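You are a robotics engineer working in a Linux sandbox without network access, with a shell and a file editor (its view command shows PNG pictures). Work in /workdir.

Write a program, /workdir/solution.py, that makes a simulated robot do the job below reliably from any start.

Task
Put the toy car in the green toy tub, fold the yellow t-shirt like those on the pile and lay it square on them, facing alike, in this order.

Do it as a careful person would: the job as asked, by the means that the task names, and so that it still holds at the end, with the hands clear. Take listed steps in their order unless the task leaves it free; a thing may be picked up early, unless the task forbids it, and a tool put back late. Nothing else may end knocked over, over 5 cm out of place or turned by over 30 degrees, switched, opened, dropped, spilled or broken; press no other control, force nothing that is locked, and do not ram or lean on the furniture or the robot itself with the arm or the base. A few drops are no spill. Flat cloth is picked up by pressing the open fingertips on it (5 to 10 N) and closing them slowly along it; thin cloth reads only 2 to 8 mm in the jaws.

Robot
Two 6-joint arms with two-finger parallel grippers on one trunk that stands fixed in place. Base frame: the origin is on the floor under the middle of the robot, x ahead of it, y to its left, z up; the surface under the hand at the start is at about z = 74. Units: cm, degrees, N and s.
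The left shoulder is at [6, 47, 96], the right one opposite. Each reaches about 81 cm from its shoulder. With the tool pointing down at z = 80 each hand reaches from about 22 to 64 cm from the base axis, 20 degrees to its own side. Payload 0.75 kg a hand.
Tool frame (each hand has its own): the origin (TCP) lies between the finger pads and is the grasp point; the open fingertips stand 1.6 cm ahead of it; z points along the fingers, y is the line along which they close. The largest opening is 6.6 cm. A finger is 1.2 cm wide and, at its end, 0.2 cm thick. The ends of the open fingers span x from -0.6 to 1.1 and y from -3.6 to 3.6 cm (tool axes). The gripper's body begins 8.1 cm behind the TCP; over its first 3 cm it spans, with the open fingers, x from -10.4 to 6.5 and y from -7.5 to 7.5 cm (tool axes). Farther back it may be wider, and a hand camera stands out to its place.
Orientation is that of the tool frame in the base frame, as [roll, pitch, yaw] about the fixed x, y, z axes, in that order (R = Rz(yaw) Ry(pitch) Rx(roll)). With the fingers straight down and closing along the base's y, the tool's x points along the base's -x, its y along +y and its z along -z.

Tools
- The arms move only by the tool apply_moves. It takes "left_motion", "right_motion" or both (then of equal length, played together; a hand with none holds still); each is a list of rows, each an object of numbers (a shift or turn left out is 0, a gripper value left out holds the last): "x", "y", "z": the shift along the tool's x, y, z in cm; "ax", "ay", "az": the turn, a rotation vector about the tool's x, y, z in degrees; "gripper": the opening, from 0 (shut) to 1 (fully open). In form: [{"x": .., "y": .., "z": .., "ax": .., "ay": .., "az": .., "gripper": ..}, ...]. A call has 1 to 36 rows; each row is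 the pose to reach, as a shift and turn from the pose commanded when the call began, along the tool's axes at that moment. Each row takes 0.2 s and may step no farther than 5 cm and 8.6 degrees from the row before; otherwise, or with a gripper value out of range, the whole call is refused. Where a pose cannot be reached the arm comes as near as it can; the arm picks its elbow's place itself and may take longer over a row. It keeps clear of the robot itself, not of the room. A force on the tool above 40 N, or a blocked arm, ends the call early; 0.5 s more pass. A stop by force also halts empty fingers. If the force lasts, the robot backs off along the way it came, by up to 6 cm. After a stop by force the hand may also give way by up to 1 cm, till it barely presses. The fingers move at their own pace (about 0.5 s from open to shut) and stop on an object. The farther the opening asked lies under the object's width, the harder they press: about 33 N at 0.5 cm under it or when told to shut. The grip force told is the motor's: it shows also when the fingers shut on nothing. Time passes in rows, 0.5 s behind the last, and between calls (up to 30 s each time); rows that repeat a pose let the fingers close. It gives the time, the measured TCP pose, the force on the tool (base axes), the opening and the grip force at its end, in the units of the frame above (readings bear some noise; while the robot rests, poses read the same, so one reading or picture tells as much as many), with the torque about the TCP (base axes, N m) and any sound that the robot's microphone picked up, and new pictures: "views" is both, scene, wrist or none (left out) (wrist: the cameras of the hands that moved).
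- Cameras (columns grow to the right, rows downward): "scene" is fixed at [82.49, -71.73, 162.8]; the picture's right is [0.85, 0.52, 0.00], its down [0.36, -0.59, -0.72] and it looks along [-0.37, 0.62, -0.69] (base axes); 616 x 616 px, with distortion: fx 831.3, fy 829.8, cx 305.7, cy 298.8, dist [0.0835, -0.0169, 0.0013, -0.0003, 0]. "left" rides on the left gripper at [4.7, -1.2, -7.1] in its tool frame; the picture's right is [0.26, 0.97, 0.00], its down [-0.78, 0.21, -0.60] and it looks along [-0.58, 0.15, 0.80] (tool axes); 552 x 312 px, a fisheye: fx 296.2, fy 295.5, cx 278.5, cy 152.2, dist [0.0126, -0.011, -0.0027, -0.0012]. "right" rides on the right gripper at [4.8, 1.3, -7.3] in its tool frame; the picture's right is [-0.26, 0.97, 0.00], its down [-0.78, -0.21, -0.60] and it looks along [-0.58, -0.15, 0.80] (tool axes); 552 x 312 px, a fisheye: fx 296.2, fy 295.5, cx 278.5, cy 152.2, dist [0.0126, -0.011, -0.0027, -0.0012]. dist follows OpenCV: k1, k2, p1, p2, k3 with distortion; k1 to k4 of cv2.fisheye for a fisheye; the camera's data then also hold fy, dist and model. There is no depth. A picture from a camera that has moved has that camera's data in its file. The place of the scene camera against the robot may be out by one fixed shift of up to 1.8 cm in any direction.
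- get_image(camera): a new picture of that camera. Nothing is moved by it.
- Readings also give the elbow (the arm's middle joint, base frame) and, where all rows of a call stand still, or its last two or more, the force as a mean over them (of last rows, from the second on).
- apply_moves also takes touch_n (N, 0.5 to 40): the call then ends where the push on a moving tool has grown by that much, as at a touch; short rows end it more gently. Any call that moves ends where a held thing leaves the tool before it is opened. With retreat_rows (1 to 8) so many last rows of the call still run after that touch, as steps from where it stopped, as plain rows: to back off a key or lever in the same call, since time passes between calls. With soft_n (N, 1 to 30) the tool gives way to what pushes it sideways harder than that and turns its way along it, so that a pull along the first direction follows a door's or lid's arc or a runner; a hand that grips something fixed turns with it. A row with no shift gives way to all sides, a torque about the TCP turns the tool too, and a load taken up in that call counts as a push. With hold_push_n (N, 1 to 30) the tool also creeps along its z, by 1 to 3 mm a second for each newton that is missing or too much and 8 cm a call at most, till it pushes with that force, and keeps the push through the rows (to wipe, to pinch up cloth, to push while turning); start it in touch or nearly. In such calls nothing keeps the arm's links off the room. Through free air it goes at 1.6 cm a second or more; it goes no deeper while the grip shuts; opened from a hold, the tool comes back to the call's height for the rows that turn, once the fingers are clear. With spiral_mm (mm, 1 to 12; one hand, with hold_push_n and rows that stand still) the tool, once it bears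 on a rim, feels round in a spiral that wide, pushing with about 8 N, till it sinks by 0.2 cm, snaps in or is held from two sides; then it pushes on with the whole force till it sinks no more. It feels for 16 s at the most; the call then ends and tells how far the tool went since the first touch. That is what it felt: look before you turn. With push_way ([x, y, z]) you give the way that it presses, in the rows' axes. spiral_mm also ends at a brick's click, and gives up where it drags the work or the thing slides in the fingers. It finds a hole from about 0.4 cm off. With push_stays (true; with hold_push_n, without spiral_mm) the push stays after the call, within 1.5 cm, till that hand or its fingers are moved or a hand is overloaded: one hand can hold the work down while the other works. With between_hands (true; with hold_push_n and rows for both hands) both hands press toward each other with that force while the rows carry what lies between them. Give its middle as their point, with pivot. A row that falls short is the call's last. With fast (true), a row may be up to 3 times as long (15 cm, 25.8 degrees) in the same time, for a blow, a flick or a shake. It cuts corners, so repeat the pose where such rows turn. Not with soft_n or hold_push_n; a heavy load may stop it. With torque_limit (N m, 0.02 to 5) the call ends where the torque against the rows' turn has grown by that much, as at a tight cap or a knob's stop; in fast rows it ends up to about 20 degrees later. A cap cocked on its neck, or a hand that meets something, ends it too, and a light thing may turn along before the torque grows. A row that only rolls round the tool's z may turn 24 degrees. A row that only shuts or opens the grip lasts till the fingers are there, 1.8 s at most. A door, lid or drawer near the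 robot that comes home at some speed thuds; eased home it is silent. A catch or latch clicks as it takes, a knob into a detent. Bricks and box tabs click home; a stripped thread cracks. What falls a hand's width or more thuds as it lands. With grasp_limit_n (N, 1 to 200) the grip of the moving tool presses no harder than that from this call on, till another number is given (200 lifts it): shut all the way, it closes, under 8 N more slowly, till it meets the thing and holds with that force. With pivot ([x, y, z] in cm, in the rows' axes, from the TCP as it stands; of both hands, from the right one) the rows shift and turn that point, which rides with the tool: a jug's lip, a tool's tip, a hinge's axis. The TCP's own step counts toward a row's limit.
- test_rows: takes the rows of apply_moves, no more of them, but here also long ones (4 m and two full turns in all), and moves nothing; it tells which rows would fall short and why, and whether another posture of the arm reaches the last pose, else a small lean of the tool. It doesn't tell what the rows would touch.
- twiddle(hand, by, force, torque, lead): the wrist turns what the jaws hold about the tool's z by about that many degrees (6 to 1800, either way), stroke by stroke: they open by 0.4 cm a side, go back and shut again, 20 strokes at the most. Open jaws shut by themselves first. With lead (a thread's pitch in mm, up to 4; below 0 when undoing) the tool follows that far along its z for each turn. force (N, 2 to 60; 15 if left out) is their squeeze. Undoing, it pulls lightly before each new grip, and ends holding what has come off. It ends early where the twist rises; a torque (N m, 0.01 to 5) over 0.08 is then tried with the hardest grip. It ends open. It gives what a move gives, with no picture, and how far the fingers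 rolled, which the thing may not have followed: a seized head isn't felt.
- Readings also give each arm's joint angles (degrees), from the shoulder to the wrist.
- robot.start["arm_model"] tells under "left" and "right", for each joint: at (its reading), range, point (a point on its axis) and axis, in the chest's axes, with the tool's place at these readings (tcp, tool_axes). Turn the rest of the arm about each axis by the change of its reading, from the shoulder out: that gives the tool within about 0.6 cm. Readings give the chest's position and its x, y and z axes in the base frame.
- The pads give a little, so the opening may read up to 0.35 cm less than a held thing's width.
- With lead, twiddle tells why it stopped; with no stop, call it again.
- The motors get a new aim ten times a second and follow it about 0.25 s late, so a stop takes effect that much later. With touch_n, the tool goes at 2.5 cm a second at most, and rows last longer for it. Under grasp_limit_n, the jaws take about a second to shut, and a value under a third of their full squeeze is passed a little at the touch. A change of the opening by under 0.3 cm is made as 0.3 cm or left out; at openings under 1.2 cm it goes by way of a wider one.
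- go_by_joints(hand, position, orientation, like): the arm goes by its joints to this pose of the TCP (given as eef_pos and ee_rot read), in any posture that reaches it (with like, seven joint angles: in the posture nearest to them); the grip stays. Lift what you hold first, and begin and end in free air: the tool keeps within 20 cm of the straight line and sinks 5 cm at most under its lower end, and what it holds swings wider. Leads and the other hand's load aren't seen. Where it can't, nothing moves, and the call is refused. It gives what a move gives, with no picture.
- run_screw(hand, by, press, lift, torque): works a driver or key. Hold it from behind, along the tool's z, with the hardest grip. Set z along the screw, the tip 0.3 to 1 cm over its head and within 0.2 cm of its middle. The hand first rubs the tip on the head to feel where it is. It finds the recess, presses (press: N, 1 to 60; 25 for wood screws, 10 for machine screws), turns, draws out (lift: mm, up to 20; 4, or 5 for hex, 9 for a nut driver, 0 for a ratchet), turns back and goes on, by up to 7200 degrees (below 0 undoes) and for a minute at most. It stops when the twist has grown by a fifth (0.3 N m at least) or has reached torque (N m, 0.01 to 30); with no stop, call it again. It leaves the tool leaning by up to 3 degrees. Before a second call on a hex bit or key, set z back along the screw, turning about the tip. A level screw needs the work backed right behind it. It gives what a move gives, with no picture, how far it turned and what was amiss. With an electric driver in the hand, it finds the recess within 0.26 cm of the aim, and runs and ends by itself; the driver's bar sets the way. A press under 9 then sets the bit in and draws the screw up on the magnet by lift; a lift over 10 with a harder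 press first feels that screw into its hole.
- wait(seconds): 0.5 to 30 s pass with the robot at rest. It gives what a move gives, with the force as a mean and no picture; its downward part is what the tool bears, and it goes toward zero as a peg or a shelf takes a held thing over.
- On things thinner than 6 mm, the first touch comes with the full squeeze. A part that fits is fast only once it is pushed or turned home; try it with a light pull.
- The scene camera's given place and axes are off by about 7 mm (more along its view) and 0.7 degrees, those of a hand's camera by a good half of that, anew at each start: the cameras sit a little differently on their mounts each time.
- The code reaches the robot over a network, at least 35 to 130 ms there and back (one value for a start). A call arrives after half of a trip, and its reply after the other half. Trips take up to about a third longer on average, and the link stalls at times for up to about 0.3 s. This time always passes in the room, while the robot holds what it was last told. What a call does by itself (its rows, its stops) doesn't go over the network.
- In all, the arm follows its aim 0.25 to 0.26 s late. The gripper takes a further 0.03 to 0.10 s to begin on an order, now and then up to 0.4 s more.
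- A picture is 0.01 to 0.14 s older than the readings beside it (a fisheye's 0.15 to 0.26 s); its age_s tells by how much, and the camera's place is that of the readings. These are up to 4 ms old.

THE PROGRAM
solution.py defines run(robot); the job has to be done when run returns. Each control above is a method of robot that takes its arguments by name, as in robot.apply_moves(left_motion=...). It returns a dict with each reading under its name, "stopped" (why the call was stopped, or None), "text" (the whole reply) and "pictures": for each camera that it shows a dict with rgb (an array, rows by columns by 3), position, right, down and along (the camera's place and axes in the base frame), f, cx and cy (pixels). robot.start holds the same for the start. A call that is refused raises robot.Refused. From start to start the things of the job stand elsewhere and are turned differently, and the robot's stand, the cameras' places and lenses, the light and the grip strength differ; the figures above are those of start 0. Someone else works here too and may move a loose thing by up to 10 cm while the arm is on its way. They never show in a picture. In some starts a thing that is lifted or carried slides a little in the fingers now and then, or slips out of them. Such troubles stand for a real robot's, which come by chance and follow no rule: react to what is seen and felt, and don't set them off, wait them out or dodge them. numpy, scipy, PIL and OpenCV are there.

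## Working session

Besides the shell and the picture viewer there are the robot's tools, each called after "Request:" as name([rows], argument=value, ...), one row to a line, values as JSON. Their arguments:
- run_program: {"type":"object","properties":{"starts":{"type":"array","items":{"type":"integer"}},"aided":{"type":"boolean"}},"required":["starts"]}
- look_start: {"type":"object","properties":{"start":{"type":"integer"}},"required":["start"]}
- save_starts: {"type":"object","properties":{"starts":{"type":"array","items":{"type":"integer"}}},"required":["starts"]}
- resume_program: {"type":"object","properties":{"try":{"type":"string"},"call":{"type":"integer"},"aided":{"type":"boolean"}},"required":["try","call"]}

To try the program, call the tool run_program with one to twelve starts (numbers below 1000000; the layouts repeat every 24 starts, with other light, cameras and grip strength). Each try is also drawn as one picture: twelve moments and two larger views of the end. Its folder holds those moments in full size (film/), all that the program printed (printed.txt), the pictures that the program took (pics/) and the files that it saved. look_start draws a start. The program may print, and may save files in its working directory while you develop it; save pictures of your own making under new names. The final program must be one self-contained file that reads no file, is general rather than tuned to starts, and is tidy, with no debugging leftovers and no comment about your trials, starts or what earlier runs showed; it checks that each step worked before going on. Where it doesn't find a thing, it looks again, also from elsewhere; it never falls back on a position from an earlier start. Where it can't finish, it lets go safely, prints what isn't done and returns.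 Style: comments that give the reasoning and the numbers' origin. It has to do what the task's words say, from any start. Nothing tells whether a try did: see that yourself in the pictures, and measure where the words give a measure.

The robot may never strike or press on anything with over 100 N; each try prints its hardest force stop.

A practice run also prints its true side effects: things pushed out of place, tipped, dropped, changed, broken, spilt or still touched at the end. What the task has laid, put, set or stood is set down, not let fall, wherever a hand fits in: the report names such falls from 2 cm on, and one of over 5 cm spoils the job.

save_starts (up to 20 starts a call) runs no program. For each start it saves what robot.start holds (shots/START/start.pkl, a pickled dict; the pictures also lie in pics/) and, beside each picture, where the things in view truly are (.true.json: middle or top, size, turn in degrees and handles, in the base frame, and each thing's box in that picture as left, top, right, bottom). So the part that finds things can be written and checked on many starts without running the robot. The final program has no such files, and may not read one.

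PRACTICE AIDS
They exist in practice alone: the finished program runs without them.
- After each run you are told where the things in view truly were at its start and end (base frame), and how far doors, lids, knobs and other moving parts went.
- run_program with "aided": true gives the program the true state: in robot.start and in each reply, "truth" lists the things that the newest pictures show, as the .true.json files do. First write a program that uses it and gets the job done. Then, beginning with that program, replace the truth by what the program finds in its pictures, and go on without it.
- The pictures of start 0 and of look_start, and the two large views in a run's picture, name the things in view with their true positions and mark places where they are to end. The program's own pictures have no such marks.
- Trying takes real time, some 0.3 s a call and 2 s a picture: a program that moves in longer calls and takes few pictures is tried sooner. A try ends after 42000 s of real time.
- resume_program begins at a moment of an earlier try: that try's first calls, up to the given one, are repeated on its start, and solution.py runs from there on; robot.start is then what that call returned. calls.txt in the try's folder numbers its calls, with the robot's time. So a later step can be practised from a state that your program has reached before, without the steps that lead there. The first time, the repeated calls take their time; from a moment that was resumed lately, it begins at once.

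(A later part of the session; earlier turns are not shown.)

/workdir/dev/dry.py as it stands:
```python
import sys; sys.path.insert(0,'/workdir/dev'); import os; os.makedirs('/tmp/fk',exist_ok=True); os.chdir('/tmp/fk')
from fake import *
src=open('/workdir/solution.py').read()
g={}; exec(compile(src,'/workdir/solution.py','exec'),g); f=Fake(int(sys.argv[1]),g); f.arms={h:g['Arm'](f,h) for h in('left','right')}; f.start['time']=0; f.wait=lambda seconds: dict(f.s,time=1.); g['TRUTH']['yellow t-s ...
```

```bash
cd /workdir && cat dev/src/a_geometry.py dev/src/b_arm.py
```

```text
"""Put the toy car in the tub, fold the yellow t-shirt and lay it on the pile.

The left hand moves the car. The right hand does all the cloth work, since it alone
reaches both the shirt and the pile. The shirt lies face down, so its sides and then
its hem are folded onto its back, and the packet is turned over on its way to the pile.
Lengths are in cm and angles in degrees.
"""
import cv2
import numpy as np
from scipy.optimize import least_squares
from scipy.spatial.transform import Rotation
from scipy.stats import theilslopes

UP = np.array([0.0, 0.0, 1.0])
TABLE = 74.0        # height of the work top, from the robot's description
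TIP = 1.6           # the fingertips stand this far ahead of the TCP
JAWS = 6.6          # the largest opening
# Corners of the gripper's body and of the open fingers' ends in the tool's axes, from the fingertips.
HAND = np.array([(x, y, -8.1 - TIP) for x in (-10.4, 6.5) for y in (-7.5, 7.5)] + [(0, -3.6, 0), (0, 3.6, 0)])
STAND = 18.2, 87.0  # the robot keeps its hands out of the space behind this x and under this z


class Unfinished(Exception):
    """A step could not be done; the message tells why."""


# ---------------------------------------------------------------- geometry

def unit(vector):
    vector = np.asarray(vector, float)
    return vector / np.linalg.norm(vector)


def wrap(angle, period=360.0):
    return (angle + period / 2) % period - period / 2


def heading(yaw):
    return np.array([np.cos(np.radians(yaw)), np.sin(np.radians(yaw)), 0.0])


def azimuth(vector):
    return np.degrees(np.arctan2(vector[1], vector[0]))


def turned(rotvec):
    return Rotation.from_rotvec(rotvec).as_matrix()


def spin(axis, angle):
    return turned(unit(axis) * np.radians(angle))


def tool(yaw, lean=0.0, roll=0.0):
    """Tool axes with the fingers down and the jaws closing across the azimuth `yaw`.

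    `lean` points the fingers toward that azimuth, `roll` toward its left.
    """
    return spin(UP, yaw) @ spin([1, 0, 0], roll) @ spin([0, -1, 0], lean) @ np.diag([-1.0, 1.0, -1.0])


class Frame:
    """A flat frame on the table: `a` runs along the azimuth `yaw`, `b` to its left."""

    def __init__(self, origin, yaw):
        self.origin = np.array(origin[:2], float)
        self.yaw = wrap(yaw)
        self.ahead, self.left = heading(yaw), heading(yaw + 90)
        self.axes = np.array([self.ahead[:2], self.left[:2]])

    def at(self, a, b, z=TABLE):
        return np.append(self.origin + np.array([a, b]) @ self.axes, z)

    def local(self, points):
        return (np.asarray(points)[..., :2] - self.origin) @ self.axes.T

    def moved(self, a, b, turn=0.0):
        return Frame(self.at(a, b), self.yaw + turn)


def mirrored(half):
    """The closed outline, counter-clockwise, whose left half (b >= 0) is given from near to far."""
    half = np.array(half, float)
    return np.vstack([half * [1, -1], half[::-1]])


def segments(chain):
    """Starts, spans and outward normals of the pieces of a counter-clockwise chain of points."""
    starts, spans = chain[:-1], np.diff(chain, axis=0)
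    real = np.linalg.norm(spans, axis=1) > 1e-6
    starts, spans = starts[real], spans[real]
    return starts, spans, spans[:, ::-1] * [1, -1] / np.linalg.norm(spans, axis=1)[:, None]


def nearest_pieces(chain, points, normals):
    """For each edge point: distance to the nearest piece that faces its way, that piece's
    normal, and the offset along this normal."""
    starts, spans, outward = segments(chain)
    offsets = points[:, None] - starts
    share = np.clip((offsets * spans).sum(2) / (spans ** 2).sum(1), 0, 1)
    distance = np.linalg.norm(offsets - share[..., None] * spans, axis=2)
    distance[normals @ outward.T < 0.7] += 100.0        # over 45 degrees apart: another edge
    rows, piece = np.arange(len(points)), distance.argmin(1)
    return distance[rows, piece], outward[piece], (offsets[rows, piece] * outward[piece]).sum(1)


def register(chain, edge, frame, gate=5.0):
    """Shift and turn `frame` until `chain` lies on the seen edge.

    Returns the frame and the share of the chain's length that has seen edge on it.
    """
    points, normals = edge
    if len(points) < 10:
        return frame, 0.0
    middle = chain.mean(0)
    for reach in np.geomspace(gate, 0.8, 12):           # narrow the gate as the fit settles
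        local = frame.local(points)
        distance, outward, offset = nearest_pieces(chain, local, normals @ frame.axes.T)
        weight = (distance < reach) / (1 + (2 * offset / reach) ** 2)
        lever = local - middle
        slopes = np.c_[outward, lever[:, 0] * outward[:, 1] - lever[:, 1] * outward[:, 0]]
        damping = np.diag([2.0, 2.0, 100.0])            # what no edge shows stays as it was
        a, b, turn = np.linalg.solve(slopes.T * weight @ slopes + damping, slopes.T @ (weight * offset))
        frame = frame.moved(*(middle + [a, b]), np.degrees(turn)).moved(*-middle)
    starts, spans, _ = segments(chain)
    marks = np.vstack([start + span * np.arange(0, 1, 0.5 / np.linalg.norm(span))[:, None]
                       for start, span in zip(starts, spans)])
    gaps = np.linalg.norm(marks[:, None] - frame.local(points), axis=2).min(1)
    return frame, float((gaps < 0.8).mean())


# ---------------------------------------------------------------- arms

class Arm:
    """One arm. Poses are (fingertip point, tool axes) as they truly are in the room.

    The readings come from the motors and are some degrees off. `fault` holds the offsets of
    the six joints, the hand camera's shift and turn on its mount, and a shift of the whole
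    arm; `calibrate` finds them, and every pose is converted with them.
    """

    # How large these faults are expected to be. The wrist's are the "2 to 6 degrees" of the
    # robot's description; the others keep the fingertips within its "some millimetres".
    spread = np.array([0.7, 0.7, 1.0, 2.5, 3.0, 3.0] + [0.3] * 3 + [0.4] * 3 + [0.35, 0.35, 0.7])

    def __init__(self, robot, side):
        self.robot, self.side, self.reply = robot, side, robot.start
        model = robot.start["arm_model"][side]
        joints = np.array(model["point"], float)
        self.shoulder = joints[1] + robot.start["chest position"]
        self.upper = np.linalg.norm(joints[3] - joints[1])
        self.fore = np.linalg.norm(joints[5] - joints[3])
        self.hand = np.linalg.norm(model["tcp"] - joints[5]) + TIP
        self.fault = np.zeros(15)
        self.aim = self.reading()       # rows count from the commanded pose, so keep track of it
        self.grip = 1.0
        tip, axes = self.aim
        self.lens = axes.T @ (robot.start["pictures"][side]["position"] - tip)
        # The joints' offsets leave the fingertips about right in the middle of the work space.
        middle = np.array([45.0, self.shoulder[1] / 2, 85.0])
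        _, hinges, pivots = self.posture(middle, tool(0))
        self.neutral = np.cross(hinges, middle - pivots).T

    # -- kinematics

    def posture(self, tip, axes):
        """(span to the wrist, forearm roll, wrist pitch, hand roll), joint axes, points on them."""
        wrist = tip - self.hand * axes[:, 2]
        out = wrist - self.shoulder
        span = np.linalg.norm(out)
        level = unit(out * [1, 1, 0])
        across = np.cross(UP, level)
        cosine = (self.upper ** 2 + span ** 2 - self.fore ** 2) / (2 * self.upper * span)
        rise = np.arcsin(out[2] / span) + np.arccos(np.clip(cosine, -1, 1))
        elbow = self.shoulder + self.upper * (np.cos(rise) * level + np.sin(rise) * UP)
        fore, fingers = unit(wrist - elbow), axes[:, 2]
        hinge = unit(np.cross(fore, fingers) + 1e-9 * across)
        angles = np.degrees([np.arctan2(np.cross(across, hinge) @ fore, across @ hinge),
                             np.arccos(np.clip(fore @ fingers, -1, 1)),
                             np.arctan2(np.cross(hinge, axes[:, 1]) @ fingers, hinge @ axes[:, 1])])
        return ((span, *angles), np.array([UP, across, across, fore, hinge, fingers]),
                np.array([self.shoulder, self.shoulder, elbow, wrist, wrist, wrist]))

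    def gain(self, pose, camera=None):
        """The matrix from `fault` to the shift and turn of the fingertips, or of the camera."""
        _, hinges, pivots = self.posture(*pose)
        point = pose[0] if camera is None else camera
        gain = np.zeros((6, 15))
        gain[:3, :6] = np.radians(np.cross(hinges, point - pivots).T - self.neutral)
        gain[3:, :6] = np.radians(hinges.T)
        gain[:3, 12:] = np.eye(3)
        if camera is not None:
            gain[:3, 6:9], gain[3:, 9:12] = pose[1], np.radians(pose[1])
        return gain

    def convert(self, pose, sign):
        """From a pose as read to the true one (sign 1), or back (sign -1)."""
        error = sign * self.gain(pose) @ self.fault
        return pose[0] + error[:3], turned(error[3:]) @ pose[1]

    def reaches(self, tip, axes, span=58.0):
        """Whether the pose is well inside the joints' ranges. The arm is 60.6 long to the
        wrist; near that stretch it sags, and its reckoned force nears the 40 N stop."""
        (length, fore_roll, pitch, hand_roll), _, _ = self.posture(*self.convert((tip, axes), -1))
        body = tip + HAND @ axes.T
        on_stand = np.any((body[:, 0] < STAND[0]) & (body[:, 2] < STAND[1]))
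        return (14 < length < span and 12 < pitch < 118 and abs(fore_roll) < 140 and abs(hand_roll) < 165
                and not on_stand and body[:4, 2].min() > TABLE + 0.2)

    def tilted(self, tip, axes, span=58.0):
        """The least lean from or toward the shoulder that brings the pose in reach, and that pose."""
        across = heading(azimuth(tip - self.shoulder) - 90)
        for lean in sorted(range(-44, 90, 2), key=abs):
            if self.reaches(tip, spin(across, lean) @ axes, span):
                return abs(lean), (tip, spin(across, lean) @ axes)
        return np.inf, None

    def stance(self, tip, yaw, roll=0.0, lean=46):
        """The pose at `tip`, leaning no more than the reach asks. Far out, the hand gives up
        its roll rather than lean by more than `lean` degrees."""
        options = []
        for share in np.linspace(1, 0, 11 if roll else 2):
            options.append(self.tilted(tip, tool(yaw, 0, roll * share), 58.5 - 0.5 * share))
            if options[-1][0] <= lean:
                break
        pose = min(options, key=lambda option: option[0])[1]
        if pose is None:
            raise Unfinished("the %s hand doesn't reach %s" % (self.side, np.round(tip)))
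        return pose

    def level_stance(self, tip, yaw, roll=0.0):
        """As `stance`, with both fingertips at one height; if need be the jaws give up some of
        their yaw for it. Beyond 45 degrees of lean the gripper's body would near the table."""
        radial = wrap(azimuth(tip - self.shoulder) - yaw, 180)
        for share in np.linspace(0, 1, 5):
            for lean in sorted(range(-44, 45, 2), key=abs):
                axes = tool(yaw + share * radial, lean, roll)
                if self.reaches(tip, axes, 58 + share):
                    return tip, axes
        raise Unfinished("the %s hand doesn't reach %s" % (self.side, np.round(tip)))

    # -- readings

    def reading(self):
        axes = Rotation.from_euler("xyz", self.reply[self.side + "_ee_rot"], degrees=True).as_matrix()
        return np.array(self.reply[self.side + "_eef_pos"], float) + TIP * axes[:, 2], axes

    def pose(self):
        return self.convert(self.reading(), 1)

    def goal(self):
        return self.convert(self.aim, 1)

    def opening(self):
        return self.reply[self.side + "_opening"]

    def squeeze(self):
        return self.reply[self.side + "_grasp_force"]

    # -- moves

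    def send(self, poses, **options):
        """One call through poses given as read. Returns whether it ran to its end."""
        tip, axes = self.aim
        rows = []
        for point, turn in poses:
            shift = axes.T @ (point - tip) - TIP * (axes.T @ turn[:, 2] - UP)
            rotvec = np.degrees(Rotation.from_matrix(axes.T @ turn).as_rotvec())
            values = [*shift, *rotvec, self.grip]
            rows.append(dict(zip(("x", "y", "z", "ax", "ay", "az", "gripper"), map(float, values))))
        self.reply = self.robot.apply_moves(**{self.side + "_motion": rows}, **options)
        dev_call(self, poses[-1], options)  #DEV
        self.aim = poses[-1]
        if self.reply["stopped"] or "out of reach" in self.reply["text"]:
            self.aim = self.reading()
            return False
        if "hold_push_n" in options:    # the aim has crept to about 0.8 under the hand
            self.aim = np.append(self.aim[0][:2], self.reading()[0][2] - 0.8), self.aim[1]
        return True

    def move(self, *poses, opening=None, step=4.0, turn=7.0, rest=0, **options):
        """Go through the poses on straight lines, by `step` cm and `turn` degrees a row at most."""
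        if opening is not None:
            self.grip = min(1.0, opening / JAWS)
        rows, (tip, axes) = [], self.aim
        for pose in poses:
            to_tip, to_axes = self.convert(pose, -1)
            rotvec = Rotation.from_matrix(axes.T @ to_axes).as_rotvec()
            count = int(np.ceil(max(np.linalg.norm(to_tip - tip) / step,
                                    np.degrees(np.linalg.norm(rotvec)) / turn, 1e-6)))
            rows += [(tip + (to_tip - tip) * k, axes @ turned(rotvec * k))
                     for k in np.arange(1, count + 1) / count]
            tip, axes = to_tip, to_axes
        rows += [(tip, axes)] * rest
        return all(self.send(rows[i:i + 36], **options) for i in range(0, len(rows), 36))

    def stay(self, rows, opening=None, **options):
        return self.move(opening=opening, rest=rows, **options)

    def pushing(self, force):
        """The options for a push straight down."""
        return dict(hold_push_n=force, push_way=[float(v) for v in self.aim[1].T @ -UP])

    def shortfall(self, tip):
        """What friction and sag have left between the fingertips and `tip`."""
        return tip - self.pose()[0]

    def travel(self, pose, opening=None):
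        """Go to a pose through free air: first up, then over, then down."""
        clear = TABLE + 10.0            # over the tub, the pile and the robot's own stand
        for _ in range(3):              # friction alone can set off a force stop
            start, way = self.goal(), []
            if np.linalg.norm((pose[0] - start[0])[:2]) > 3 or np.trace(pose[1].T @ start[1]) < 2.5:
                first, last = (self.raised(end, max(clear, end[0][2])) for end in (start, pose))
                way = [first] * int(start[0][2] < clear - 1) + [self.midway(first, last), last]
            if self.move(*way, pose, opening=opening, rest=1):
                return
        raise Unfinished("the %s arm is blocked: %s" % (self.side, self.reply["stopped"]))

    def midway(self, first, last):
        """The pose between two, with the hand's roll halfway: its joint can't pass 180 degrees."""
        tip, fingers = (first[0] + last[0]) / 2, unit(first[1][:, 2] + last[1][:, 2])
        axes = Rotation.align_vectors([fingers, first[1][:, 1]], [UP, [0, 1, 0]], [1e4, 1])[0].as_matrix()
        rolls = [self.posture(*pose)[0][3] for pose in (first, last, (tip, axes))]
        return tip, axes @ spin(UP, (rolls[0] + rolls[1]) / 2 - rolls[2])

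    def raised(self, pose, height):
        """The pose lifted to `height`, and drawn toward the shoulder if that keeps it in reach."""
        tip = np.append(pose[0][:2], height)
        inward = unit((self.shoulder - tip) * [1, 1, 0])
        back = next((d for d in range(10) if self.reaches(tip + d * inward, pose[1], 58.5)), 0)
        return tip + back * inward, pose[1]

    # -- looking

    def look(self, target, yaw, distance, slant=0.0):
        """A picture with `target` between the open fingertips, from about `distance` away and
        `slant` degrees off the vertical, or as near to that as the arm reaches."""
        sight = unit(-self.lens)
        offset = np.degrees(np.arctan2(-sight[0], sight[2]))
        wishes = sorted((nearer + 0.4 * abs(more) + 0.1 * abs(swing), nearer, more, swing)
                        for nearer in np.arange(0, distance / 3, 2)
                        for more in range(-20, 45, 4) for swing in (0, -25, 25))
        for _, nearer, more, swing in wishes:
            axes = tool(yaw + swing, slant + more - offset)
            tip = target - axes @ sight * (distance - nearer - np.linalg.norm(self.lens))
            if tip[0] > min(STAND[0] + 4, target[0] - 1) and self.reaches(tip, axes, 57.0):
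                self.travel((tip, axes), opening=JAWS)
                # A push leaves the commanded height uncertain; here it is seen free of load.
                self.aim = self.aim[0] + 0.5 * UP * (self.reading()[0] - self.aim[0]), self.aim[1]
                return self.picture()
        raise Unfinished("the %s hand can't look at %s" % (self.side, np.round(target)))

    def picture(self):
        reply = self.robot.get_image(camera=self.side)
        dev_picture(self, reply)  #DEV
        return self.view(reply)

    def view(self, reply):
        picture = reply["pictures"][self.side]
        return View(picture, self, self.gain(self.reading(), np.array(picture["position"])))

    def park(self):
        self.travel(self.stance(np.array([32.0, 0.8 * self.shoulder[1], TABLE + 24]), 0), opening=JAWS)


class SceneCamera:
    """The fixed camera; `fault` is its shift (up to 1.8 + 0.7 cm) and turn (0.7 degrees)."""

    spread = np.array([1.3] * 3 + [0.6] * 3)

    def __init__(self, robot):
        self.robot, self.fault = robot, np.zeros(6)

    def picture(self):
        reply = self.robot.get_image(camera="scene")
        dev_picture(None, reply)  #DEV
        return self.view(reply)

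    def view(self, reply):
        return View(reply["pictures"]["scene"], self, np.diag([1.0] * 3 + [np.radians(1)] * 3))
```

```bash
cd /workdir && cat dev/src/c_vision.py dev/src/d_car.py dev/src/f_run.py dev/src/z_dev.py
```

```text
# ---------------------------------------------------------------- seeing

class View:
    """A picture with its camera, placed by what its owner's `fault` is at the time of use."""

    def __init__(self, picture, owner, gain):
        self.owner, self.gain = owner, gain
        self.rgb = picture["rgb"]  #DEV
        self.told = (np.array(picture["position"], float),
                     np.array([picture[name] for name in ("right", "down", "along")], float))
        self.focal = picture["f"]
        self.matrix = np.array([[picture["f"], 0, picture["cx"]], [0, picture["fy"], picture["cy"]], [0, 0, 1.0]])
        self.dist = np.array(picture["dist"], float)
        self.fisheye = picture["model"] == "fisheye"
        self.sort_colours(picture["rgb"])

    def sort_colours(self, rgb):
        """Sort the pixels by colour ratios, which shadows leave alone. In logarithms,
        green / blue is about 0.4 on wood and 1.0 on the shirt, red / green 0.25 on both,
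        0.9 on red paint, -0.4 on the tub and -0.25 on the blue shirt."""
        red, green, blue = (cv2.GaussianBlur(rgb.astype(np.float32), (0, 0), 0.8) + 3).transpose(2, 0, 1)
        redness, yellowness = np.log(red / green), np.log(green / blue)
        bright = np.maximum(np.maximum(red, green), blue)
        warm = (redness > 0.03) & (redness < 0.5) & (bright > 50)
        values, limit = yellowness[warm & (yellowness > 0.2)], 0.68
        for _ in range(5):      # the colour cast differs, so put the limit midway between the two
            low, high = values[values < limit], values[values > limit]
            if min(len(low), len(high)) > 500:
                limit = np.clip((np.median(low) + np.median(high)) / 2, 0.56, 0.8)
        masks = {"yellow": warm & (yellowness > limit),
                 "red": (redness > 0.62) & (yellowness < 0.75) & (bright > 45),
                 "green": (redness < -0.1) & (yellowness > 0.55) & (bright > 35),
                 "blue": (redness < -0.03) & (yellowness < -0.1) & (bright > 45)}
        self.masks = {name: cv2.morphologyEx(mask.astype(np.uint8), cv2.MORPH_OPEN, np.ones((3, 3)))
                      for name, mask in masks.items()}
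        # The robot is dark grey. Where it shows, the picture tells nothing about the table.
        grey = (bright < 0.55 * np.percentile(bright, 75)) & (np.abs(redness) + np.abs(yellowness) < 0.75)
        dark = (grey | (bright < 35)) & ~(masks["blue"] & (yellowness < -0.2))
        self.hidden = cv2.morphologyEx(dark.astype(np.uint8), cv2.MORPH_OPEN, np.ones((5, 5)))
        self.hidden = cv2.dilate(self.hidden, np.ones((9, 9)))
        self.hidden[:3] = self.hidden[-3:] = self.hidden[:, :3] = self.hidden[:, -3:] = 1

    def camera(self):
        error = self.gain @ self.owner.fault
        return self.told[0] + error[:3], self.told[1] @ turned(error[3:]).T

    def rays(self, pixels):
        """Unit rays in the camera's axes."""
        pixels = np.asarray(pixels, float).reshape(-1, 1, 2)
        undistort = cv2.fisheye.undistortPoints if self.fisheye else cv2.undistortPoints
        rays = np.c_[undistort(pixels, self.matrix, self.dist)[:, 0], np.ones(len(pixels))]
        return rays / np.linalg.norm(rays, axis=1)[:, None]

    def ground(self, rays, height):
        """Where the rays meet the level plane at `height`, and how far off that is."""
        position, axes = self.camera()
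        rays = rays @ axes
        ranges = (height - position[2]) / np.minimum(rays[:, 2], -0.05)
        return position[:2] + rays[:, :2] * ranges[:, None], ranges

    def pixels(self, points):
        """Where points of the room show in the picture; far outside it if they don't."""
        position, axes = self.camera()
        local = (points.reshape(-1, 3) - position) @ axes.T
        outside = local[:, 2] < (0.4 if self.fisheye else 0.8) * np.linalg.norm(local, axis=1)
        local[outside] = UP
        project = cv2.fisheye.projectPoints if self.fisheye else cv2.projectPoints
        pixels = project(local[:, None], np.zeros(3), np.zeros(3), self.matrix, self.dist)[0][:, 0]
        pixels[outside] = -1000
        return pixels.reshape(*points.shape[:-1], 2).astype(np.float32)

    def border(self, colour):
        """Rays through the outer border of the colour's patches, and through pixels just outside it."""
        mask = self.masks[colour]
        contours = [c[:, 0] for c in cv2.findContours(mask, cv2.RETR_EXTERNAL, cv2.CHAIN_APPROX_NONE)[0]
                    if cv2.contourArea(c) > 200]
        inner, outer = [np.zeros((0, 2))], [np.zeros((0, 2))]
        for contour in contours:
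            along = np.roll(contour, -3, 0) - np.roll(contour, 3, 0) + 1e-3
            along /= np.linalg.norm(along, axis=1)[:, None]
            seen = self.hidden[contour[:, 1], contour[:, 0]] == 0
            # The border runs half a pixel outside the patch's last pixels.
            pixels = (contour + 0.5 * along[:, ::-1] * [-1, 1])[seen]
            inner.append(pixels)
            outer.append(pixels + along[seen])
        inner, outer = np.vstack(inner), np.vstack(outer)
        return (self.rays(inner), self.rays(outer)) if len(inner) else (np.zeros((0, 3)),) * 2

    def on_plane(self, border, height):
        """A border's points on the plane at `height`, their outward normals and their ranges."""
        points, ranges = self.ground(border[0], height)
        along = self.ground(border[1], height)[0] - points
        return points, along[:, ::-1] * [1, -1] / (np.linalg.norm(along, axis=1)[:, None] + 1e-9), ranges


def seen_edge(views, colour, height):
    """The colour's border in all the views, as points on a level plane and outward normals."""
    parts = [view.on_plane(view.border(colour), height) for view in views]
    return np.vstack([part[0] for part in parts]), np.vstack([part[1] for part in parts])


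class Plan:
    """The views' votes on a level grid: above 0 where the colour shows, below 0 where another does."""

    def __init__(self, views, colour, height, frame, half_size, cell):
        self.frame, self.cell = frame, cell
        self.half = np.round(np.array(half_size) / cell).astype(int)
        a, b = np.meshgrid(*(np.arange(-n, n + 1) * cell for n in self.half))
        points = np.dstack([frame.origin + np.dstack([a, b]) @ frame.axes, np.full(a.shape, height)])
        self.votes = np.zeros(a.shape, np.float32)
        for view in views:
            vote = np.where(view.masks[colour], 1, np.where(view.hidden, 0, -1)).astype(np.float32)
            self.votes += cv2.remap(vote, view.pixels(points), None, cv2.INTER_NEAREST)

    def place(self, column, row, turn):
        return self.frame.moved(*(np.array([column, row]) - self.half) * self.cell, turn)

    def patches(self, gap):
        """(frame at the middle, along the long side; length; width; area) of each patch, with
        gaps up to `gap` wide closed."""
        kernel = cv2.getStructuringElement(cv2.MORPH_ELLIPSE, (int(gap / self.cell) | 1,) * 2)
        mask = cv2.morphologyEx((self.votes > 0).astype(np.uint8), cv2.MORPH_CLOSE, kernel)
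        found = []
        for contour in cv2.findContours(mask, cv2.RETR_EXTERNAL, cv2.CHAIN_APPROX_NONE)[0]:
            middle, (length, width), turn = cv2.minAreaRect(contour)
            if width > length:
                length, width, turn = width, length, turn + 90
            found.append((self.place(*middle, turn), (length + 1) * self.cell, (width + 1) * self.cell,
                          cv2.contourArea(contour) * self.cell ** 2))
        return found

    def best_match(self, outline):
        """The frame in which the outline covers most of the colour and least of anything else."""
        middle = outline.mean(0)
        radius = int(np.linalg.norm(outline - middle, axis=1).max() / self.cell) + 2
        votes = np.where(self.votes > 0, 2.0, np.sign(self.votes)).astype(np.float32)
        best = -np.inf, None
        for turn in range(0, 360, 4):
            corners = (outline - middle) @ Frame([0, 0], turn).axes / self.cell + radius
            shape = cv2.fillPoly(np.zeros((2 * radius + 1,) * 2, np.float32), [np.round(corners).astype(np.int32)], 1)
            _, score, _, place = cv2.minMaxLoc(cv2.filter2D(votes, -1, shape, borderType=cv2.BORDER_CONSTANT))
            if score > best[0]:
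                best = score, self.place(*place, turn).moved(*-middle)
        return best[1]


def whole_table(views, colour, height, cell):
    """A plan of all that either hand can reach."""
    return Plan(views, colour, height, Frame([48, 0], 0), (40, 100), cell)


def calibrate(views, outline, frame, height):
    """Find the faults of the views' owners, and the frame of a flat yellow thing of known outline.

    Returns that frame and each view's remaining misfit in pixels.
    """
    owners = list(dict.fromkeys(view.owner for view in views))
    spread = np.concatenate([owner.spread for owner in owners])
    cuts = np.cumsum([len(owner.spread) for owner in owners])[:-1]
    borders = [(view, view.border("yellow")) for view in views]
    borders = [(view, [rays[::len(rays) // 70 + 1] for rays in border])
               for view, border in borders if len(border[0]) > 60]

    def misfits(guess):
        for owner, fault in zip(owners, np.split(guess[3:] * spread, cuts)):
            owner.fault = fault
        place, found = frame.moved(*guess[:3]), []
        for view, border in borders:
            points, normals, ranges = view.on_plane(border, height)
            distance, _, offset = nearest_pieces(outline, place.local(points), normals @ place.axes.T)
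            found.append(np.sign(offset) * distance * view.focal / ranges)
        return found

    def residuals(guess, scale):
        pixels = np.concatenate(misfits(guess))
        softened = np.sign(pixels) * scale * np.sqrt(np.log1p((pixels / scale) ** 2))
        return np.append(softened / 3, guess[3:])   # neighbouring points share their error: 3 px each

    if not borders:
        return frame, [np.inf]
    guess = np.zeros(3 + len(spread))
    for scale in (15, 5, 1.5):      # 4 degrees at the wrist are 20 px; strays are weighed down by steps
        guess = least_squares(residuals, guess, args=(scale,), max_nfev=12, ftol=1e-3).x
    return frame.moved(*guess[:3]), [float(np.median(np.abs(misfit))) for misfit in misfits(guess)]


# ---------------------------------------------------------------- the things

class Kind:
    """A thing that is found by its colour: the height at which its silhouette is widest, and
    the silhouette's size from above."""

    def __init__(self, name, colour, height, length, width):
        self.name, self.colour, self.height, self.length, self.width = name, colour, height, length, width

    def spot(self, views, arm, slack):
        """The frame of the patch in the arm's range whose size is right within `slack`, or None."""
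        best = slack, None
        for frame, length, width, area in whole_table(views, self.colour, self.height, 0.2).patches(1.2):
            misfit = abs(length - self.length) + abs(width - self.width)
            if (misfit < best[0] and area > 0.4 * length * width
                    and np.linalg.norm(frame.origin - arm.shoulder[:2]) < 85):
                best = misfit, frame
        return best[1]

    def locate(self, arm, views, distance):
        """Find the thing roughly in the views or by searching, then measure it from above."""
        size = self.length + self.width
        guess = self.spot(views, arm, 0.55 * size)      # a slanted or partial view distorts it
        for target in ([guess.origin] if guess else []) + search_places(arm):
            for _ in range(3):
                outward = azimuth(np.append(target, 0) - arm.shoulder)
                view = arm.look(np.append(target, self.height), outward, distance)
                frame = self.spot([view], arm, 0.7 * size)
                if frame is None:
                    break
                centred, target = np.linalg.norm(frame.origin - target) < 3, frame.origin
                if centred and self.spot([view], arm, 0.22 * size):
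                    return frame, view
        raise Unfinished("the %s was not found" % self.name)


def search_places(arm):
    """Spots that together show all of the table that the arm reaches."""
    side = np.sign(arm.shoulder[1])
    return [np.array([x, side * y]) for y in (15, 35, 55, 75, -5) for x in (35, 55)]


# Sizes as measured on the things. Of the car only the red body counts, without the wheels.
CAR = Kind("toy car", "red", TABLE + 2.7, 8.8, 2.9)
TUB = Kind("green tub", "green", TABLE + 4.3, 15.0, 10.0)
PILE = Kind("pile of shirts", "blue", TABLE + 3.7, 22.9, 18.9)


# ---------------------------------------------------------------- the car

class CarJob:
    """Puts the car in the tub."""

    HOLD = 1.3      # fingertips over the car's foot: the pads then lie on its sides, between the wheels
    FLOOR = 0.4     # thickness of the tub's floor

    def __init__(self, arm, scene):
        self.arm, self.scene = arm, scene

    def run(self):
        """Look, and act on what is seen, until the car is seen in the tub."""
        for _ in range(7):
            before = self.scene.picture()
            tub, view = TUB.locate(self.arm, [before], 30)
            dev_top('tub', view, tub, (-12, 12, -12, 12), TUB.height, .1); log('TUB', tub.origin, tub.yaw); dev_truth('green toy tub')  #DEV
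            if self.holds_car(tub, view):
                return
            car, seen = CAR.locate(self.arm, [view, before], 22)
            dev_top('car', seen, car, (-12, 12, -12, 12), CAR.height, .1); log('CAR', car.origin, car.yaw); dev_truth('toy car')  #DEV
            pick, place = self.plan(car, tub)
            if self.pick_up(car, pick):
                self.deliver(pick, place, before)
        raise Unfinished("the car could not be put in the tub")

    def holds_car(self, tub, view):
        """Whether the car lies in the tub: to lie on its floor, it can be off its middle by
        3 cm along it and 2.5 cm across."""
        car = CAR.spot([view], self.arm, 5.0)
        return car is not None and bool(np.all(np.abs(tub.local(car.origin)) < [3.2, 2.8]))

    def plan(self, car, tub):
        """Poses for taking the car and for setting it down along the tub.

        A lean along the car, kept in both, adds reach and leaves the car level. Any other tilt
        tips the car in the jaws, so it counts five times as much.
        """
        def best(tip, yaws, lean):
            options = [(self.arm.tilted(tip, tool(yaw, lean), 58.5), cost) for yaw, cost in yaws]
            return min(((5 * tilt + cost, pose) for (tilt, pose), cost in options), key=lambda o: o[0])

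        car_yaws = [(car.yaw + flip, 0) for flip in (0, 180)]
        tub_yaws = [(tub.yaw + flip + skew, abs(skew)) for flip in (0, 180) for skew in (0, -12, 12)]
        plans = []
        for lean in range(-32, 33, 8):
            pick = best(car.at(0, 0, TABLE + self.HOLD), car_yaws, lean)
            place = best(tub.at(0, 0, TABLE + self.HOLD + self.FLOOR), tub_yaws, lean)
            plans.append((pick[0] + place[0] + abs(lean), pick[1], place[1]))
        cost, pick, place = min(plans, key=lambda plan: plan[0])
        log('PLAN cost', cost)  #DEV
        if cost > 200:
            raise Unfinished("the car or the tub is out of the left hand's reach")
        return pick, place

    def hover(self, pose, height):
        """Stop over the pose; returns the pose, corrected for what the hand is off sideways."""
        above = self.arm.raised(pose, pose[0][2] + height)
        self.arm.travel(above)
        return pose[0] + self.arm.shortfall(above[0]) * [0.7, 0.7, 0], pose[1]

    def descend(self, pose):
        """Go down gently. Returns whether the hand got there, or as near as a car allows that
        has slid in the jaws; on the tub's rim it would stop 4 cm short."""
        for _ in range(8):          # friction can feign a touch, but not an upward force over 6 N
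            free = self.arm.move(pose, step=0.5, touch_n=12)
            left = self.arm.pose()[0][2] - pose[0][2]
            if free or left < 0.5 or self.arm.reply["left_force"][2] > 6:
                break
        if free and left > 0.3:     # friction holds the hand back on its way down
            self.arm.move((self.arm.goal()[0] - min(left, 1.5) * UP, pose[1]), step=0.3)
        return left < 2.5

    def withdraw(self):
        self.arm.move(self.arm.raised(self.arm.goal(), TABLE + 11), step=2.5)

    def pick_up(self, car, pose):
        """Returns whether the car hangs in the jaws."""
        pose = self.hover(pose, 6.0)
        # Someone may have moved the car meanwhile: it has to show between the fingers.
        votes = Plan([self.arm.picture()], "red", CAR.height, car, (3.5, 1.0), 0.2).votes
        log('car share', float((votes > 0).mean()), float((votes < 0).mean()))  #DEV
        if (votes < 0).sum() > 0.6 * (votes > 0).sum():
            return False
        if self.descend(pose):
            self.arm.stay(4, opening=0, grasp_limit_n=30)
        self.withdraw()
        return self.arm.grip == 0 and self.arm.opening() > 1.5

    def deliver(self, pick, place, before):
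        """Set the car down in the tub, or where it stood if the tub is no longer there."""
        pose = self.hover(place, 7.0)
        if self.arm.opening() < 1.5:        # it has slipped out; the next look finds it
            return
        was = cv2.dilate(before.masks["green"] | before.hidden, np.ones((9, 9)))
        now = self.scene.picture().masks["green"]
        log('tub share outside', float((now & ~was & 1).sum() / max(1, now.sum())))  #DEV
        if (now > was).sum() > 0.05 * now.sum() or not self.descend(pose):
            self.withdraw()
            self.descend(self.hover(pick, 7.0))
        self.arm.stay(3, opening=self.arm.opening() + 1.4)      # no wider: the tub's walls are near
        self.withdraw()


# ---------------------------------------------------------------- the job

SURVEY_VIEWS = []


def survey(robot, left, right, scene):
    """Find the flat shirt, and use its known outline to calibrate both arms and the cameras."""
    views = [owner.view(robot.start) for owner in (scene, left, right)]
    shirt = whole_table(views, "yellow", CLOTH, 1.0).best_match(SHIRT)
    # Each joint's offset shows only if the views differ in that joint's angle.
    for a, b, turn, distance, slant in ((20, 0, 0, 48, 15), (28, 10, 35, 36, 30), (12, -10, 80, 36, 5), (30, -16, -35, 32, 5)):
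        views.append(right.look(shirt.at(a, b), shirt.yaw + turn, distance, slant))
    right.park()
    for a, b, turn, distance, slant in ((14, 10, -75, 38, 25), (28, 18, -25, 34, 10)):
        views.append(left.look(shirt.at(a, b), shirt.yaw + turn, distance, slant))
    shirt, misfits = calibrate(views, SHIRT, shirt, CLOTH)
    log('CALIB', np.round(misfits, 1), right.fault.round(1), shirt.origin, shirt.yaw); dev_truth('yellow t-shirt', shirt)  #DEV
    SURVEY_VIEWS[:] = views
    return shirt


def run(robot):
    dev_start(robot)  #DEV
    left, right, scene = Arm(robot, "left"), Arm(robot, "right"), SceneCamera(robot)
    CAMS.append(scene)  #DEV
    try:
        shirt = survey(robot, left, right, scene)
        CarJob(left, scene).run()
        left.park()
        ShirtJob(right, scene, shirt).run()
        right.park()
    except Unfinished as trouble:
        print("Not done:", trouble)
        log('NOT DONE', trouble)  #DEV

# ---------------------------------------------------------------- dev only
import pickle, sys
_F = open('log.txt', 'w'); TRUTH = {}; LOG = []; NOW = [0.]
def log(*a): print(*[np.round(x, 2) if isinstance(x, (float, np.floating, np.ndarray)) else x for x in a], file=_F, flush=True)
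def take(r):
    for t in r.get('truth') or []: TRUTH[t['name']] = t
def dev_call(arm, pose, options):
    r = arm.reply; h = arm.side; take(r); NOW[0] = r['time']; LOG.append(0)
    f = sys._getframe(1); names = []
    while f and len(names) < 2:
        if f.f_code.co_name not in ('send', 'move', '<genexpr>', 'stay', 'travel'): names.append(f.f_code.co_name)
        f = f.f_back
    log(len(LOG), '<'.join(names), h[0], r['time'], np.round(pose[0], 1), 'err', np.round(arm.reading()[0] - pose[0], 1), 'F', r[h + '_force'], 'op', r[h + '_opening'], r[h + '_grasp_force'],
        (r['stopped'] or '')[:80], 'REACH' if 'out of reach' in r['text'] else '')
def dev_picture(arm, r): take(r); LOG.append(0)
def dev_top(name, view, frame, box=(-6, 50, -28, 28), z=74.5, res=.16, marks=()):
    A, B = np.meshgrid(np.arange(box[1], box[0], -res), np.arange(box[3], box[2], -res), indexing='ij')
    P = np.dstack([frame.origin + np.dstack([A, B]) @ frame.axes, np.full(A.shape, z)])
    im = np.ascontiguousarray(cv2.remap(view.rgb, view.pixels(P), None, cv2.INTER_CUBIC)[..., ::-1])
    for a, b in marks: cv2.circle(im, (int((box[3] - b) / res), int((box[1] - a) / res)), 1, (255, 0, 255), -1)
    cv2.imwrite('top_%03d_%s.png' % (len(LOG), name), im)
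def dev_truth(name, frame=None):
    t = TRUTH.get(name)
    if t: log('  TRUTH', name, {k: v for k, v in t.items() if k not in ('name', 'box', 'foot_top_z')})
    if t and frame is not None and 'neck' in t: log('  TRUTH local', 'neck', frame.local(t['neck']), 'own', frame.local(t.get('own_corners', t['corners'])).round(1).tolist())
def dev_side(name, v, point, radius):
    pos, ax = v.camera(); f = unit(point - pos); rt = unit(np.cross(f, UP)); dn = np.cross(f, rt); u, w = np.meshgrid(*[np.linspace(-radius, radius, 300)] * 2)
    cv2.imwrite('top_%03d_%s.png' % (len(LOG), name), cv2.remap(v.rgb, v.pixels(point + u[..., None] * rt + w[..., None] * dn), None, cv2.INTER_CUBIC)[..., ::-1])
CAMS = []
def dev_snap(name, point, radius):
    for c in CAMS: dev_side(name, c.picture(), point, radius)
MARKS = np.vstack([np.linspace(p, q, 4) for p, q in zip(FOLDED, FOLDED[1:])])
P = {}
def dev_start(robot):
    take(robot.start); g = np.random.default_rng(int(robot.start['pictures']['scene']['rgb'].sum()) % 100003 + SEED)
    U = lambda a, b: round(float(g.uniform(a, b)), 2); C = lambda *v: v[int(g.integers(len(v)))]
    Q = dev_params(U, C); P.update(Q); log('PARAMS', Q)
SEED = 0
def dev_params(U, C):
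    Q = dict(ha=U(1.5, 2.4), ht=C(0, 5), hd=U(4, 5.2), hb=C(0, -.8), hh=U(6.5, 9.5), hr=60, D=C(23, 25),
             ga=U(11.3, 12.8), gd=C(2., 2.6), z1=10, z2=11.5, z3=C(10, 11), ze=C(7.5, 8.5), back=C(1.5, 2.2))
    for s in (-1, 1): Q.update({('ca', s): C(3.5, 4.5, 6), ('cb', s): U(4.4, 5.1), ('cr', s): C(45, 60, 60), ('cw', s): C(3.5, 4.5), ('sr', s): C(60, 70), ('sw', s): C(3., 3.5, 3.5), ('sa', s): .8,
                                ('da', s): U(-.8, .2), ('bf', s): U(9.4, 9.7) - .4 * (s > 0), ('hk', s): U(.43, .5)})
    return Q
```

```bash
cd /workdir && cat dev/x/k2.py; cat dev/xr.py; cat dev/build.py; cat dev/see.sh; ls; ls dev
```

```text
def run(robot):
    restore(robot); log('VARIANT', V); CAMS.append(scene); pile, packet, arm = job.pile, job.shirt, right; length, width = SIZE
    Q = dict(ga=11.3, tilt=50, gap=1.2, under=2.6, ow=6.6, far=None, back=2.2, ze=8.5, zb=7.5, z1=10, z2=11.5, z3=11, still=0, lift=.1, out=3, up=.5, r=55, keep=1.6); Q.update(V); along = Q['ga']
    observer(pile.at(0, 14, 78), np.array([27, -14, 92.]))
    def see(name, point):
        if name not in Q.get('see', 'slid grip mid'): return
        dev_side('own', arm.picture(), arm.pose()[0] + 3 * arm.pose()[1][:, 2], 9); snap(name, point, 13, ('left',))
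    t = np.radians(Q['tilt']); h = Q['ow'] / 2 + .2; edge = packet.moved(along - length / 2, width / 2)
    job.set_on(edge.at(0, Q['gap'] - h * np.cos(t), TABLE + h * np.sin(t)), edge.yaw, Q['ow'], 3, -Q['tilt'])
    z0 = arm.pose()[0][2]; tip, axes = np.append(arm.goal()[0][:2], z0 + Q['lift']), arm.goal()[1]; low = -np.sign(axes[2, 1]) * axes[:, 1]
    arm.move((tip, axes), step=.4, rest=1); log('LOW', edge.local(arm.pose()[0] + h * low), arm.pose()[0][2] - z0)
    tip = tip - (Q['gap'] + Q['under']) * edge.left
    arm.move((tip, axes), step=.7); log('LOW', edge.local(arm.pose()[0] + h * low), arm.pose()[0][2] - z0)
    see('slid', edge.at(0, -3, 76))
    if Q['still']:
        for w in np.linspace(Q['ow'], 0, 7)[1:]:
            arm.move((tip + low * (Q['ow'] - w) / 2 * Q['still'] + .4 * UP, axes), opening=w, grasp_limit_n=30)
    arm.stay(3, opening=0, grasp_limit_n=30)
    start = job.lift(4); log('AT', edge.local(start))
    see('grip', edge.at(0, -3, 76))
    a, b = pile.local(start); far = Q['far'] or Q['under'] - width / 2 - .8 - 2.1 * Q['still']
    marks = [(b, 4.5, -Q['tilt'] + 15), (b - 4, 8.5, 10), (b - 12, Q['z1'], 55), (6, Q['z2'], 55), (-1, Q['z3'], 55), (far, Q['ze'], Q['r']), (far + Q['back'], Q['zb'], Q['r'])]
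    way = [arm.stance(pile.at(a + (along - 11.2 - a) * min(1, k / 3), b, TABLE + z), pile.yaw, roll, Q.get('lean', 8)) for k, (b, z, roll) in enumerate(marks)]
    job.lead(way[:4], step=1.5); see('mid', pile.at(0, 10, 80))
    job.lead(way[4:6], step=1.5); see('far', pile.at(0, -3, 80))
    job.lead(way[6:], step=1.5); see('back', pile.at(0, -3, 80))
    log('END off', pile.local(arm.pose()[0]), arm.pose()[0][2] - TABLE, arm.opening())
    tip, axes = arm.goal(); tip = tip + Q['keep'] * np.sign(axes[2, 1]) * axes[:, 1]
    arm.move((tip, axes), opening=4.0, step=1.2, rest=2); see('open', pile.at(0, -3, 80))
    arm.move(*[arm.raised((tip - out * pile.left, axes), tip[2] + up) for out, up in ((Q['out'], Q['up']), (Q['out'] + 1, 6))], step=1.5)
    left.park(); job.shirt = pile; job.inspect()
    for a, b0, b1, z in Q.get('stroke', ()):
        at = lambda b, z: arm.level_stance(pile.at(a, b, TABLE + z), pile.yaw + 90)
        arm.travel(at(b0, 10), opening=JAWS); arm.move(at(b0, z), step=1.5, rest=1); log('LOW stroke', arm.pose()[0][2] - TABLE, arm.reply['right_force'])
        arm.move(at(b1, z), step=.8); log('LOW stroke', pile.local(arm.pose()[0]), arm.pose()[0][2] - TABLE, arm.reply['right_force']); arm.move(at(b1, 11), step=1.5)
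        job.shirt = pile; job.inspect()
"""xr.py run start call exp V : builds an experiment for resume_program, state taken from that try's log"""
import sys,glob,pickle,base64,re,os
run,start,call,exp,V=sys.argv[1:6]; call=int(call)
first=pickle.load(open(f'/workdir/shots/{int(start)%24}/start.pkl','rb'))
first={k:v for k,v in first.items() if k!='pictures'}|{'pictures':{c:{'position':list(map(float,p['position']))} for c,p in first['pictures'].items()}}
log=open(f'/workdir/runs/{run}_start{start}/log.txt').read()
fault=[float(x) for x in re.search(r'CALIB \[[^\]]*\] \[([^\]]*)\]',log).group(1).split()]
st=dict(first=first,fault=dict(right=fault,left=[0]*15),size=None)
for l in log.split('\n'):
    m=re.match(r'(\d+) \w+<',l)
    if m and int(m[1])>call: break
    n=[float(x) for x in re.findall(r'-?\d+\.?\d*',l)]
    if l.startswith('PILE'): st['pile']=n[:3]
    if l.startswith(('TRACK','STRIP','PACKET')): st['shirt']=n[:3]
    if l.startswith('PACKET'): st['size']=n[3:5]
print(st['pile'],st['shirt'],st['size'])
src=''.join(open(f).read() for f in sorted(glob.glob('/workdir/dev/src/*.py')))+'\nV = '+V+'\nSIZE = %r\nSTATE = %r\n'%(st['size'],base64.b64encode(pickle.dumps(st,2)))+open('/workdir/dev/x/base.py').read()+open('/workdir/dev/x/'+exp+'.py').read()
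compile(src,'s','exec'); open('/workdir/solution.py','w').write(src)
os.system(f'python3 /workdir/dev/dry.py {int(start)%24}')
import glob,sys,re
final='final' in sys.argv
fs=sorted(glob.glob('/workdir/dev/src/*.py')); out=''
for f in fs:
    if final and f.endswith('z_dev.py'): continue
    out+=open(f).read()
if final: out=''.join(l for l in out.splitlines(True) if not l.rstrip().endswith('#DEV')); out=out.rstrip()+'\n'
open('/workdir/solution.py' if 'tmp' not in sys.argv else '/tmp/sol.py','w').write(out)
#!/bin/bash
cd /workdir; grep -hE "^(VAR|LOW|AT|PINCH|END|RES)|top_z|REACH|stopped" runs/$1_*/log.txt | sed "s/'centre.*'top_z/top_z/; s/, 'own.*//" | cut -c1-150
dev
pics
runs
shots
solution.py
start0
brief.py
build.py
cam.py
camfits.pkl
dry.py
e1.py
e2.py
e3.py
e4.py
e5.py
e6.py
e7.py
fake.py
fit0.py
fk.sh
kin.py
lib0.py
lib1.py
m0.jpg
m1.jpg
m2.jpg
mont.py
row.py
s.jpg
see.sh
sheet.py
src
src_011
src_027
src_037
src_039
strips.py
sum.py
top.py
tops.py
tz.py
view.py
x
x2.sh
xb.py
xr.py
```

```bash
cd /workdir; grep -E "TRUTH|RESULT|PACKET|STRIP|PARAMS" runs/039_start0/log.txt | tail -14 | cut -c1-520; ls runs/039_start0 runs/039_start0/pics | head -60; cat runs/039_start0/printed.txt | tail -20
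```

```text
  TRUTH yellow t-shirt {'centre': [51.0, -25.9, 74.9], 'corners': [[27.3, -21.4, 75.3], [29.2, -34.4, 74.7], [70.4, -33.1, 74.6], [69.6, -16.8, 74.5]], 'top_z': 77.8, 'own_corners': [[30.0, -27.9, 75.5], [29.5, -27.9, 77.3], [63.6, -28.7, 75.9], [64.9, -23.4, 75.3]], 'lies_open': 0.48, 'neck': [70.2, -24.0, 74.2]}
  TRUTH local neck [42.31  0.32] own [[1.9, -0.3], [1.4, -0.3], [35.3, -3.8], [37.1, 1.3]]
  TRUTH folded blue t-shirt {'centre': [47.9, -66.8, 77.1], 'size': [18.9, 22.9, 2.1], 'yaw': -109.0, 'tilt': 0}
PACKET [ 59.77 -25.35] 2.63 size 22.67 17.51
  TRUTH yellow t-shirt {'centre': [58.9, -25.1, 75.4], 'corners': [[48.2, -17.4, 75.4], [49.7, -33.9, 74.5], [70.2, -33.6, 74.7], [69.4, -16.5, 74.8]], 'top_z': 78.6, 'own_corners': [[66.7, -24.1, 75.5], [68.0, -23.1, 74.4], [63.5, -29.3, 75.4], [65.1, -23.7, 74.9]], 'lies_open': 0.26, 'neck': [70.4, -24.5, 74.2]}
  TRUTH local neck [10.65  0.36] own [[7.0, 0.9], [8.3, 1.9], [3.5, -4.1], [5.4, 1.4]]
PACKET [ 54.35 -43.25] -17.07 size 22.95 17.46
  TRUTH yellow t-shirt {'centre': [53.7, -42.8, 75.3], 'corners': [[42.2, -48.1, 74.5], [61.6, -54.5, 74.7], [66.5, -38.2, 74.9], [46.1, -32.0, 75.4]], 'top_z': 78.5, 'own_corners': [[61.3, -44.4, 75.3], [62.9, -43.9, 74.4], [56.6, -48.3, 75.5], [60.0, -43.6, 74.9]], 'lies_open': 0.27, 'neck': [64.8, -46.0, 74.2]}
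  TRUTH local neck [10.8   0.43] own [[7.0, 0.9], [8.4, 1.9], [3.6, -4.2], [5.5, 1.3]]
PACKET [ 47.42 -66.9 ] -11.07 size 21.44 19.29
  TRUTH yellow t-shirt {'centre': [46.9, -66.7, 79.8], 'corners': [[35.8, -73.1, 80.5], [55.9, -75.6, 79.4], [58.8, -59.0, 77.8], [38.9, -57.0, 79.3]], 'top_z': 82.3, 'own_corners': [[54.5, -69.0, 78.8], [55.2, -69.9, 78.8], [51.7, -63.3, 79.4], [53.0, -68.4, 80.5]], 'lies_open': 0.26, 'neck': [57.7, -67.8, 78.3]}
  TRUTH local neck [10.26  1.09] own [[7.4, -0.7], [8.2, -1.4], [3.5, 4.4], [5.8, -0.4]]
RESULT [ 0.44 -0.03] 7.0 size 21.44 19.29 corners [[-2.0, 1.9], [0.4, -0.8], [1.3, -0.7], [-1.1, 1.8]]
  TRUTH folded blue t-shirt {'centre': [47.9, -66.8, 77.1], 'size': [18.9, 22.9, 2.1], 'yaw': -109.0, 'tilt': 0}
runs/039_start0:
calls.txt
film
film.png
log.txt
pics
printed.txt
solution.py
top_016_tub.png
top_018_car.png
top_032_tub.png
top_037_pile.png
top_039_side-1.png
top_049_side-1.png
top_061_side-1.png
top_063_side1.png
top_073_side1.png
top_085_side1.png
top_087_strip.png
top_099_pile.png
top_101_packet.png
top_109_lined.png
top_122_laid.png
top_123_end.png
top_125_side.png

runs/039_start0/pics:
000_left.json
000_left.png
000_right.json
000_right.png
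000_scene.json
000_scene.png
002_right.json
002_right.png
004_right.json
004_right.png
007_right.json
007_right.png
009_right.json
009_right.png
013_left.json
013_left.png
016_left.json
016_left.png
017_scene.json
017_scene.png
019_left.json
019_left.png
021_left.json
021_left.png
024_left.json
024_left.png
032_scene.json
032_scene.png
037_scene.json
037_scene.png
039_left.json
039_left.png
042_scene.json
```

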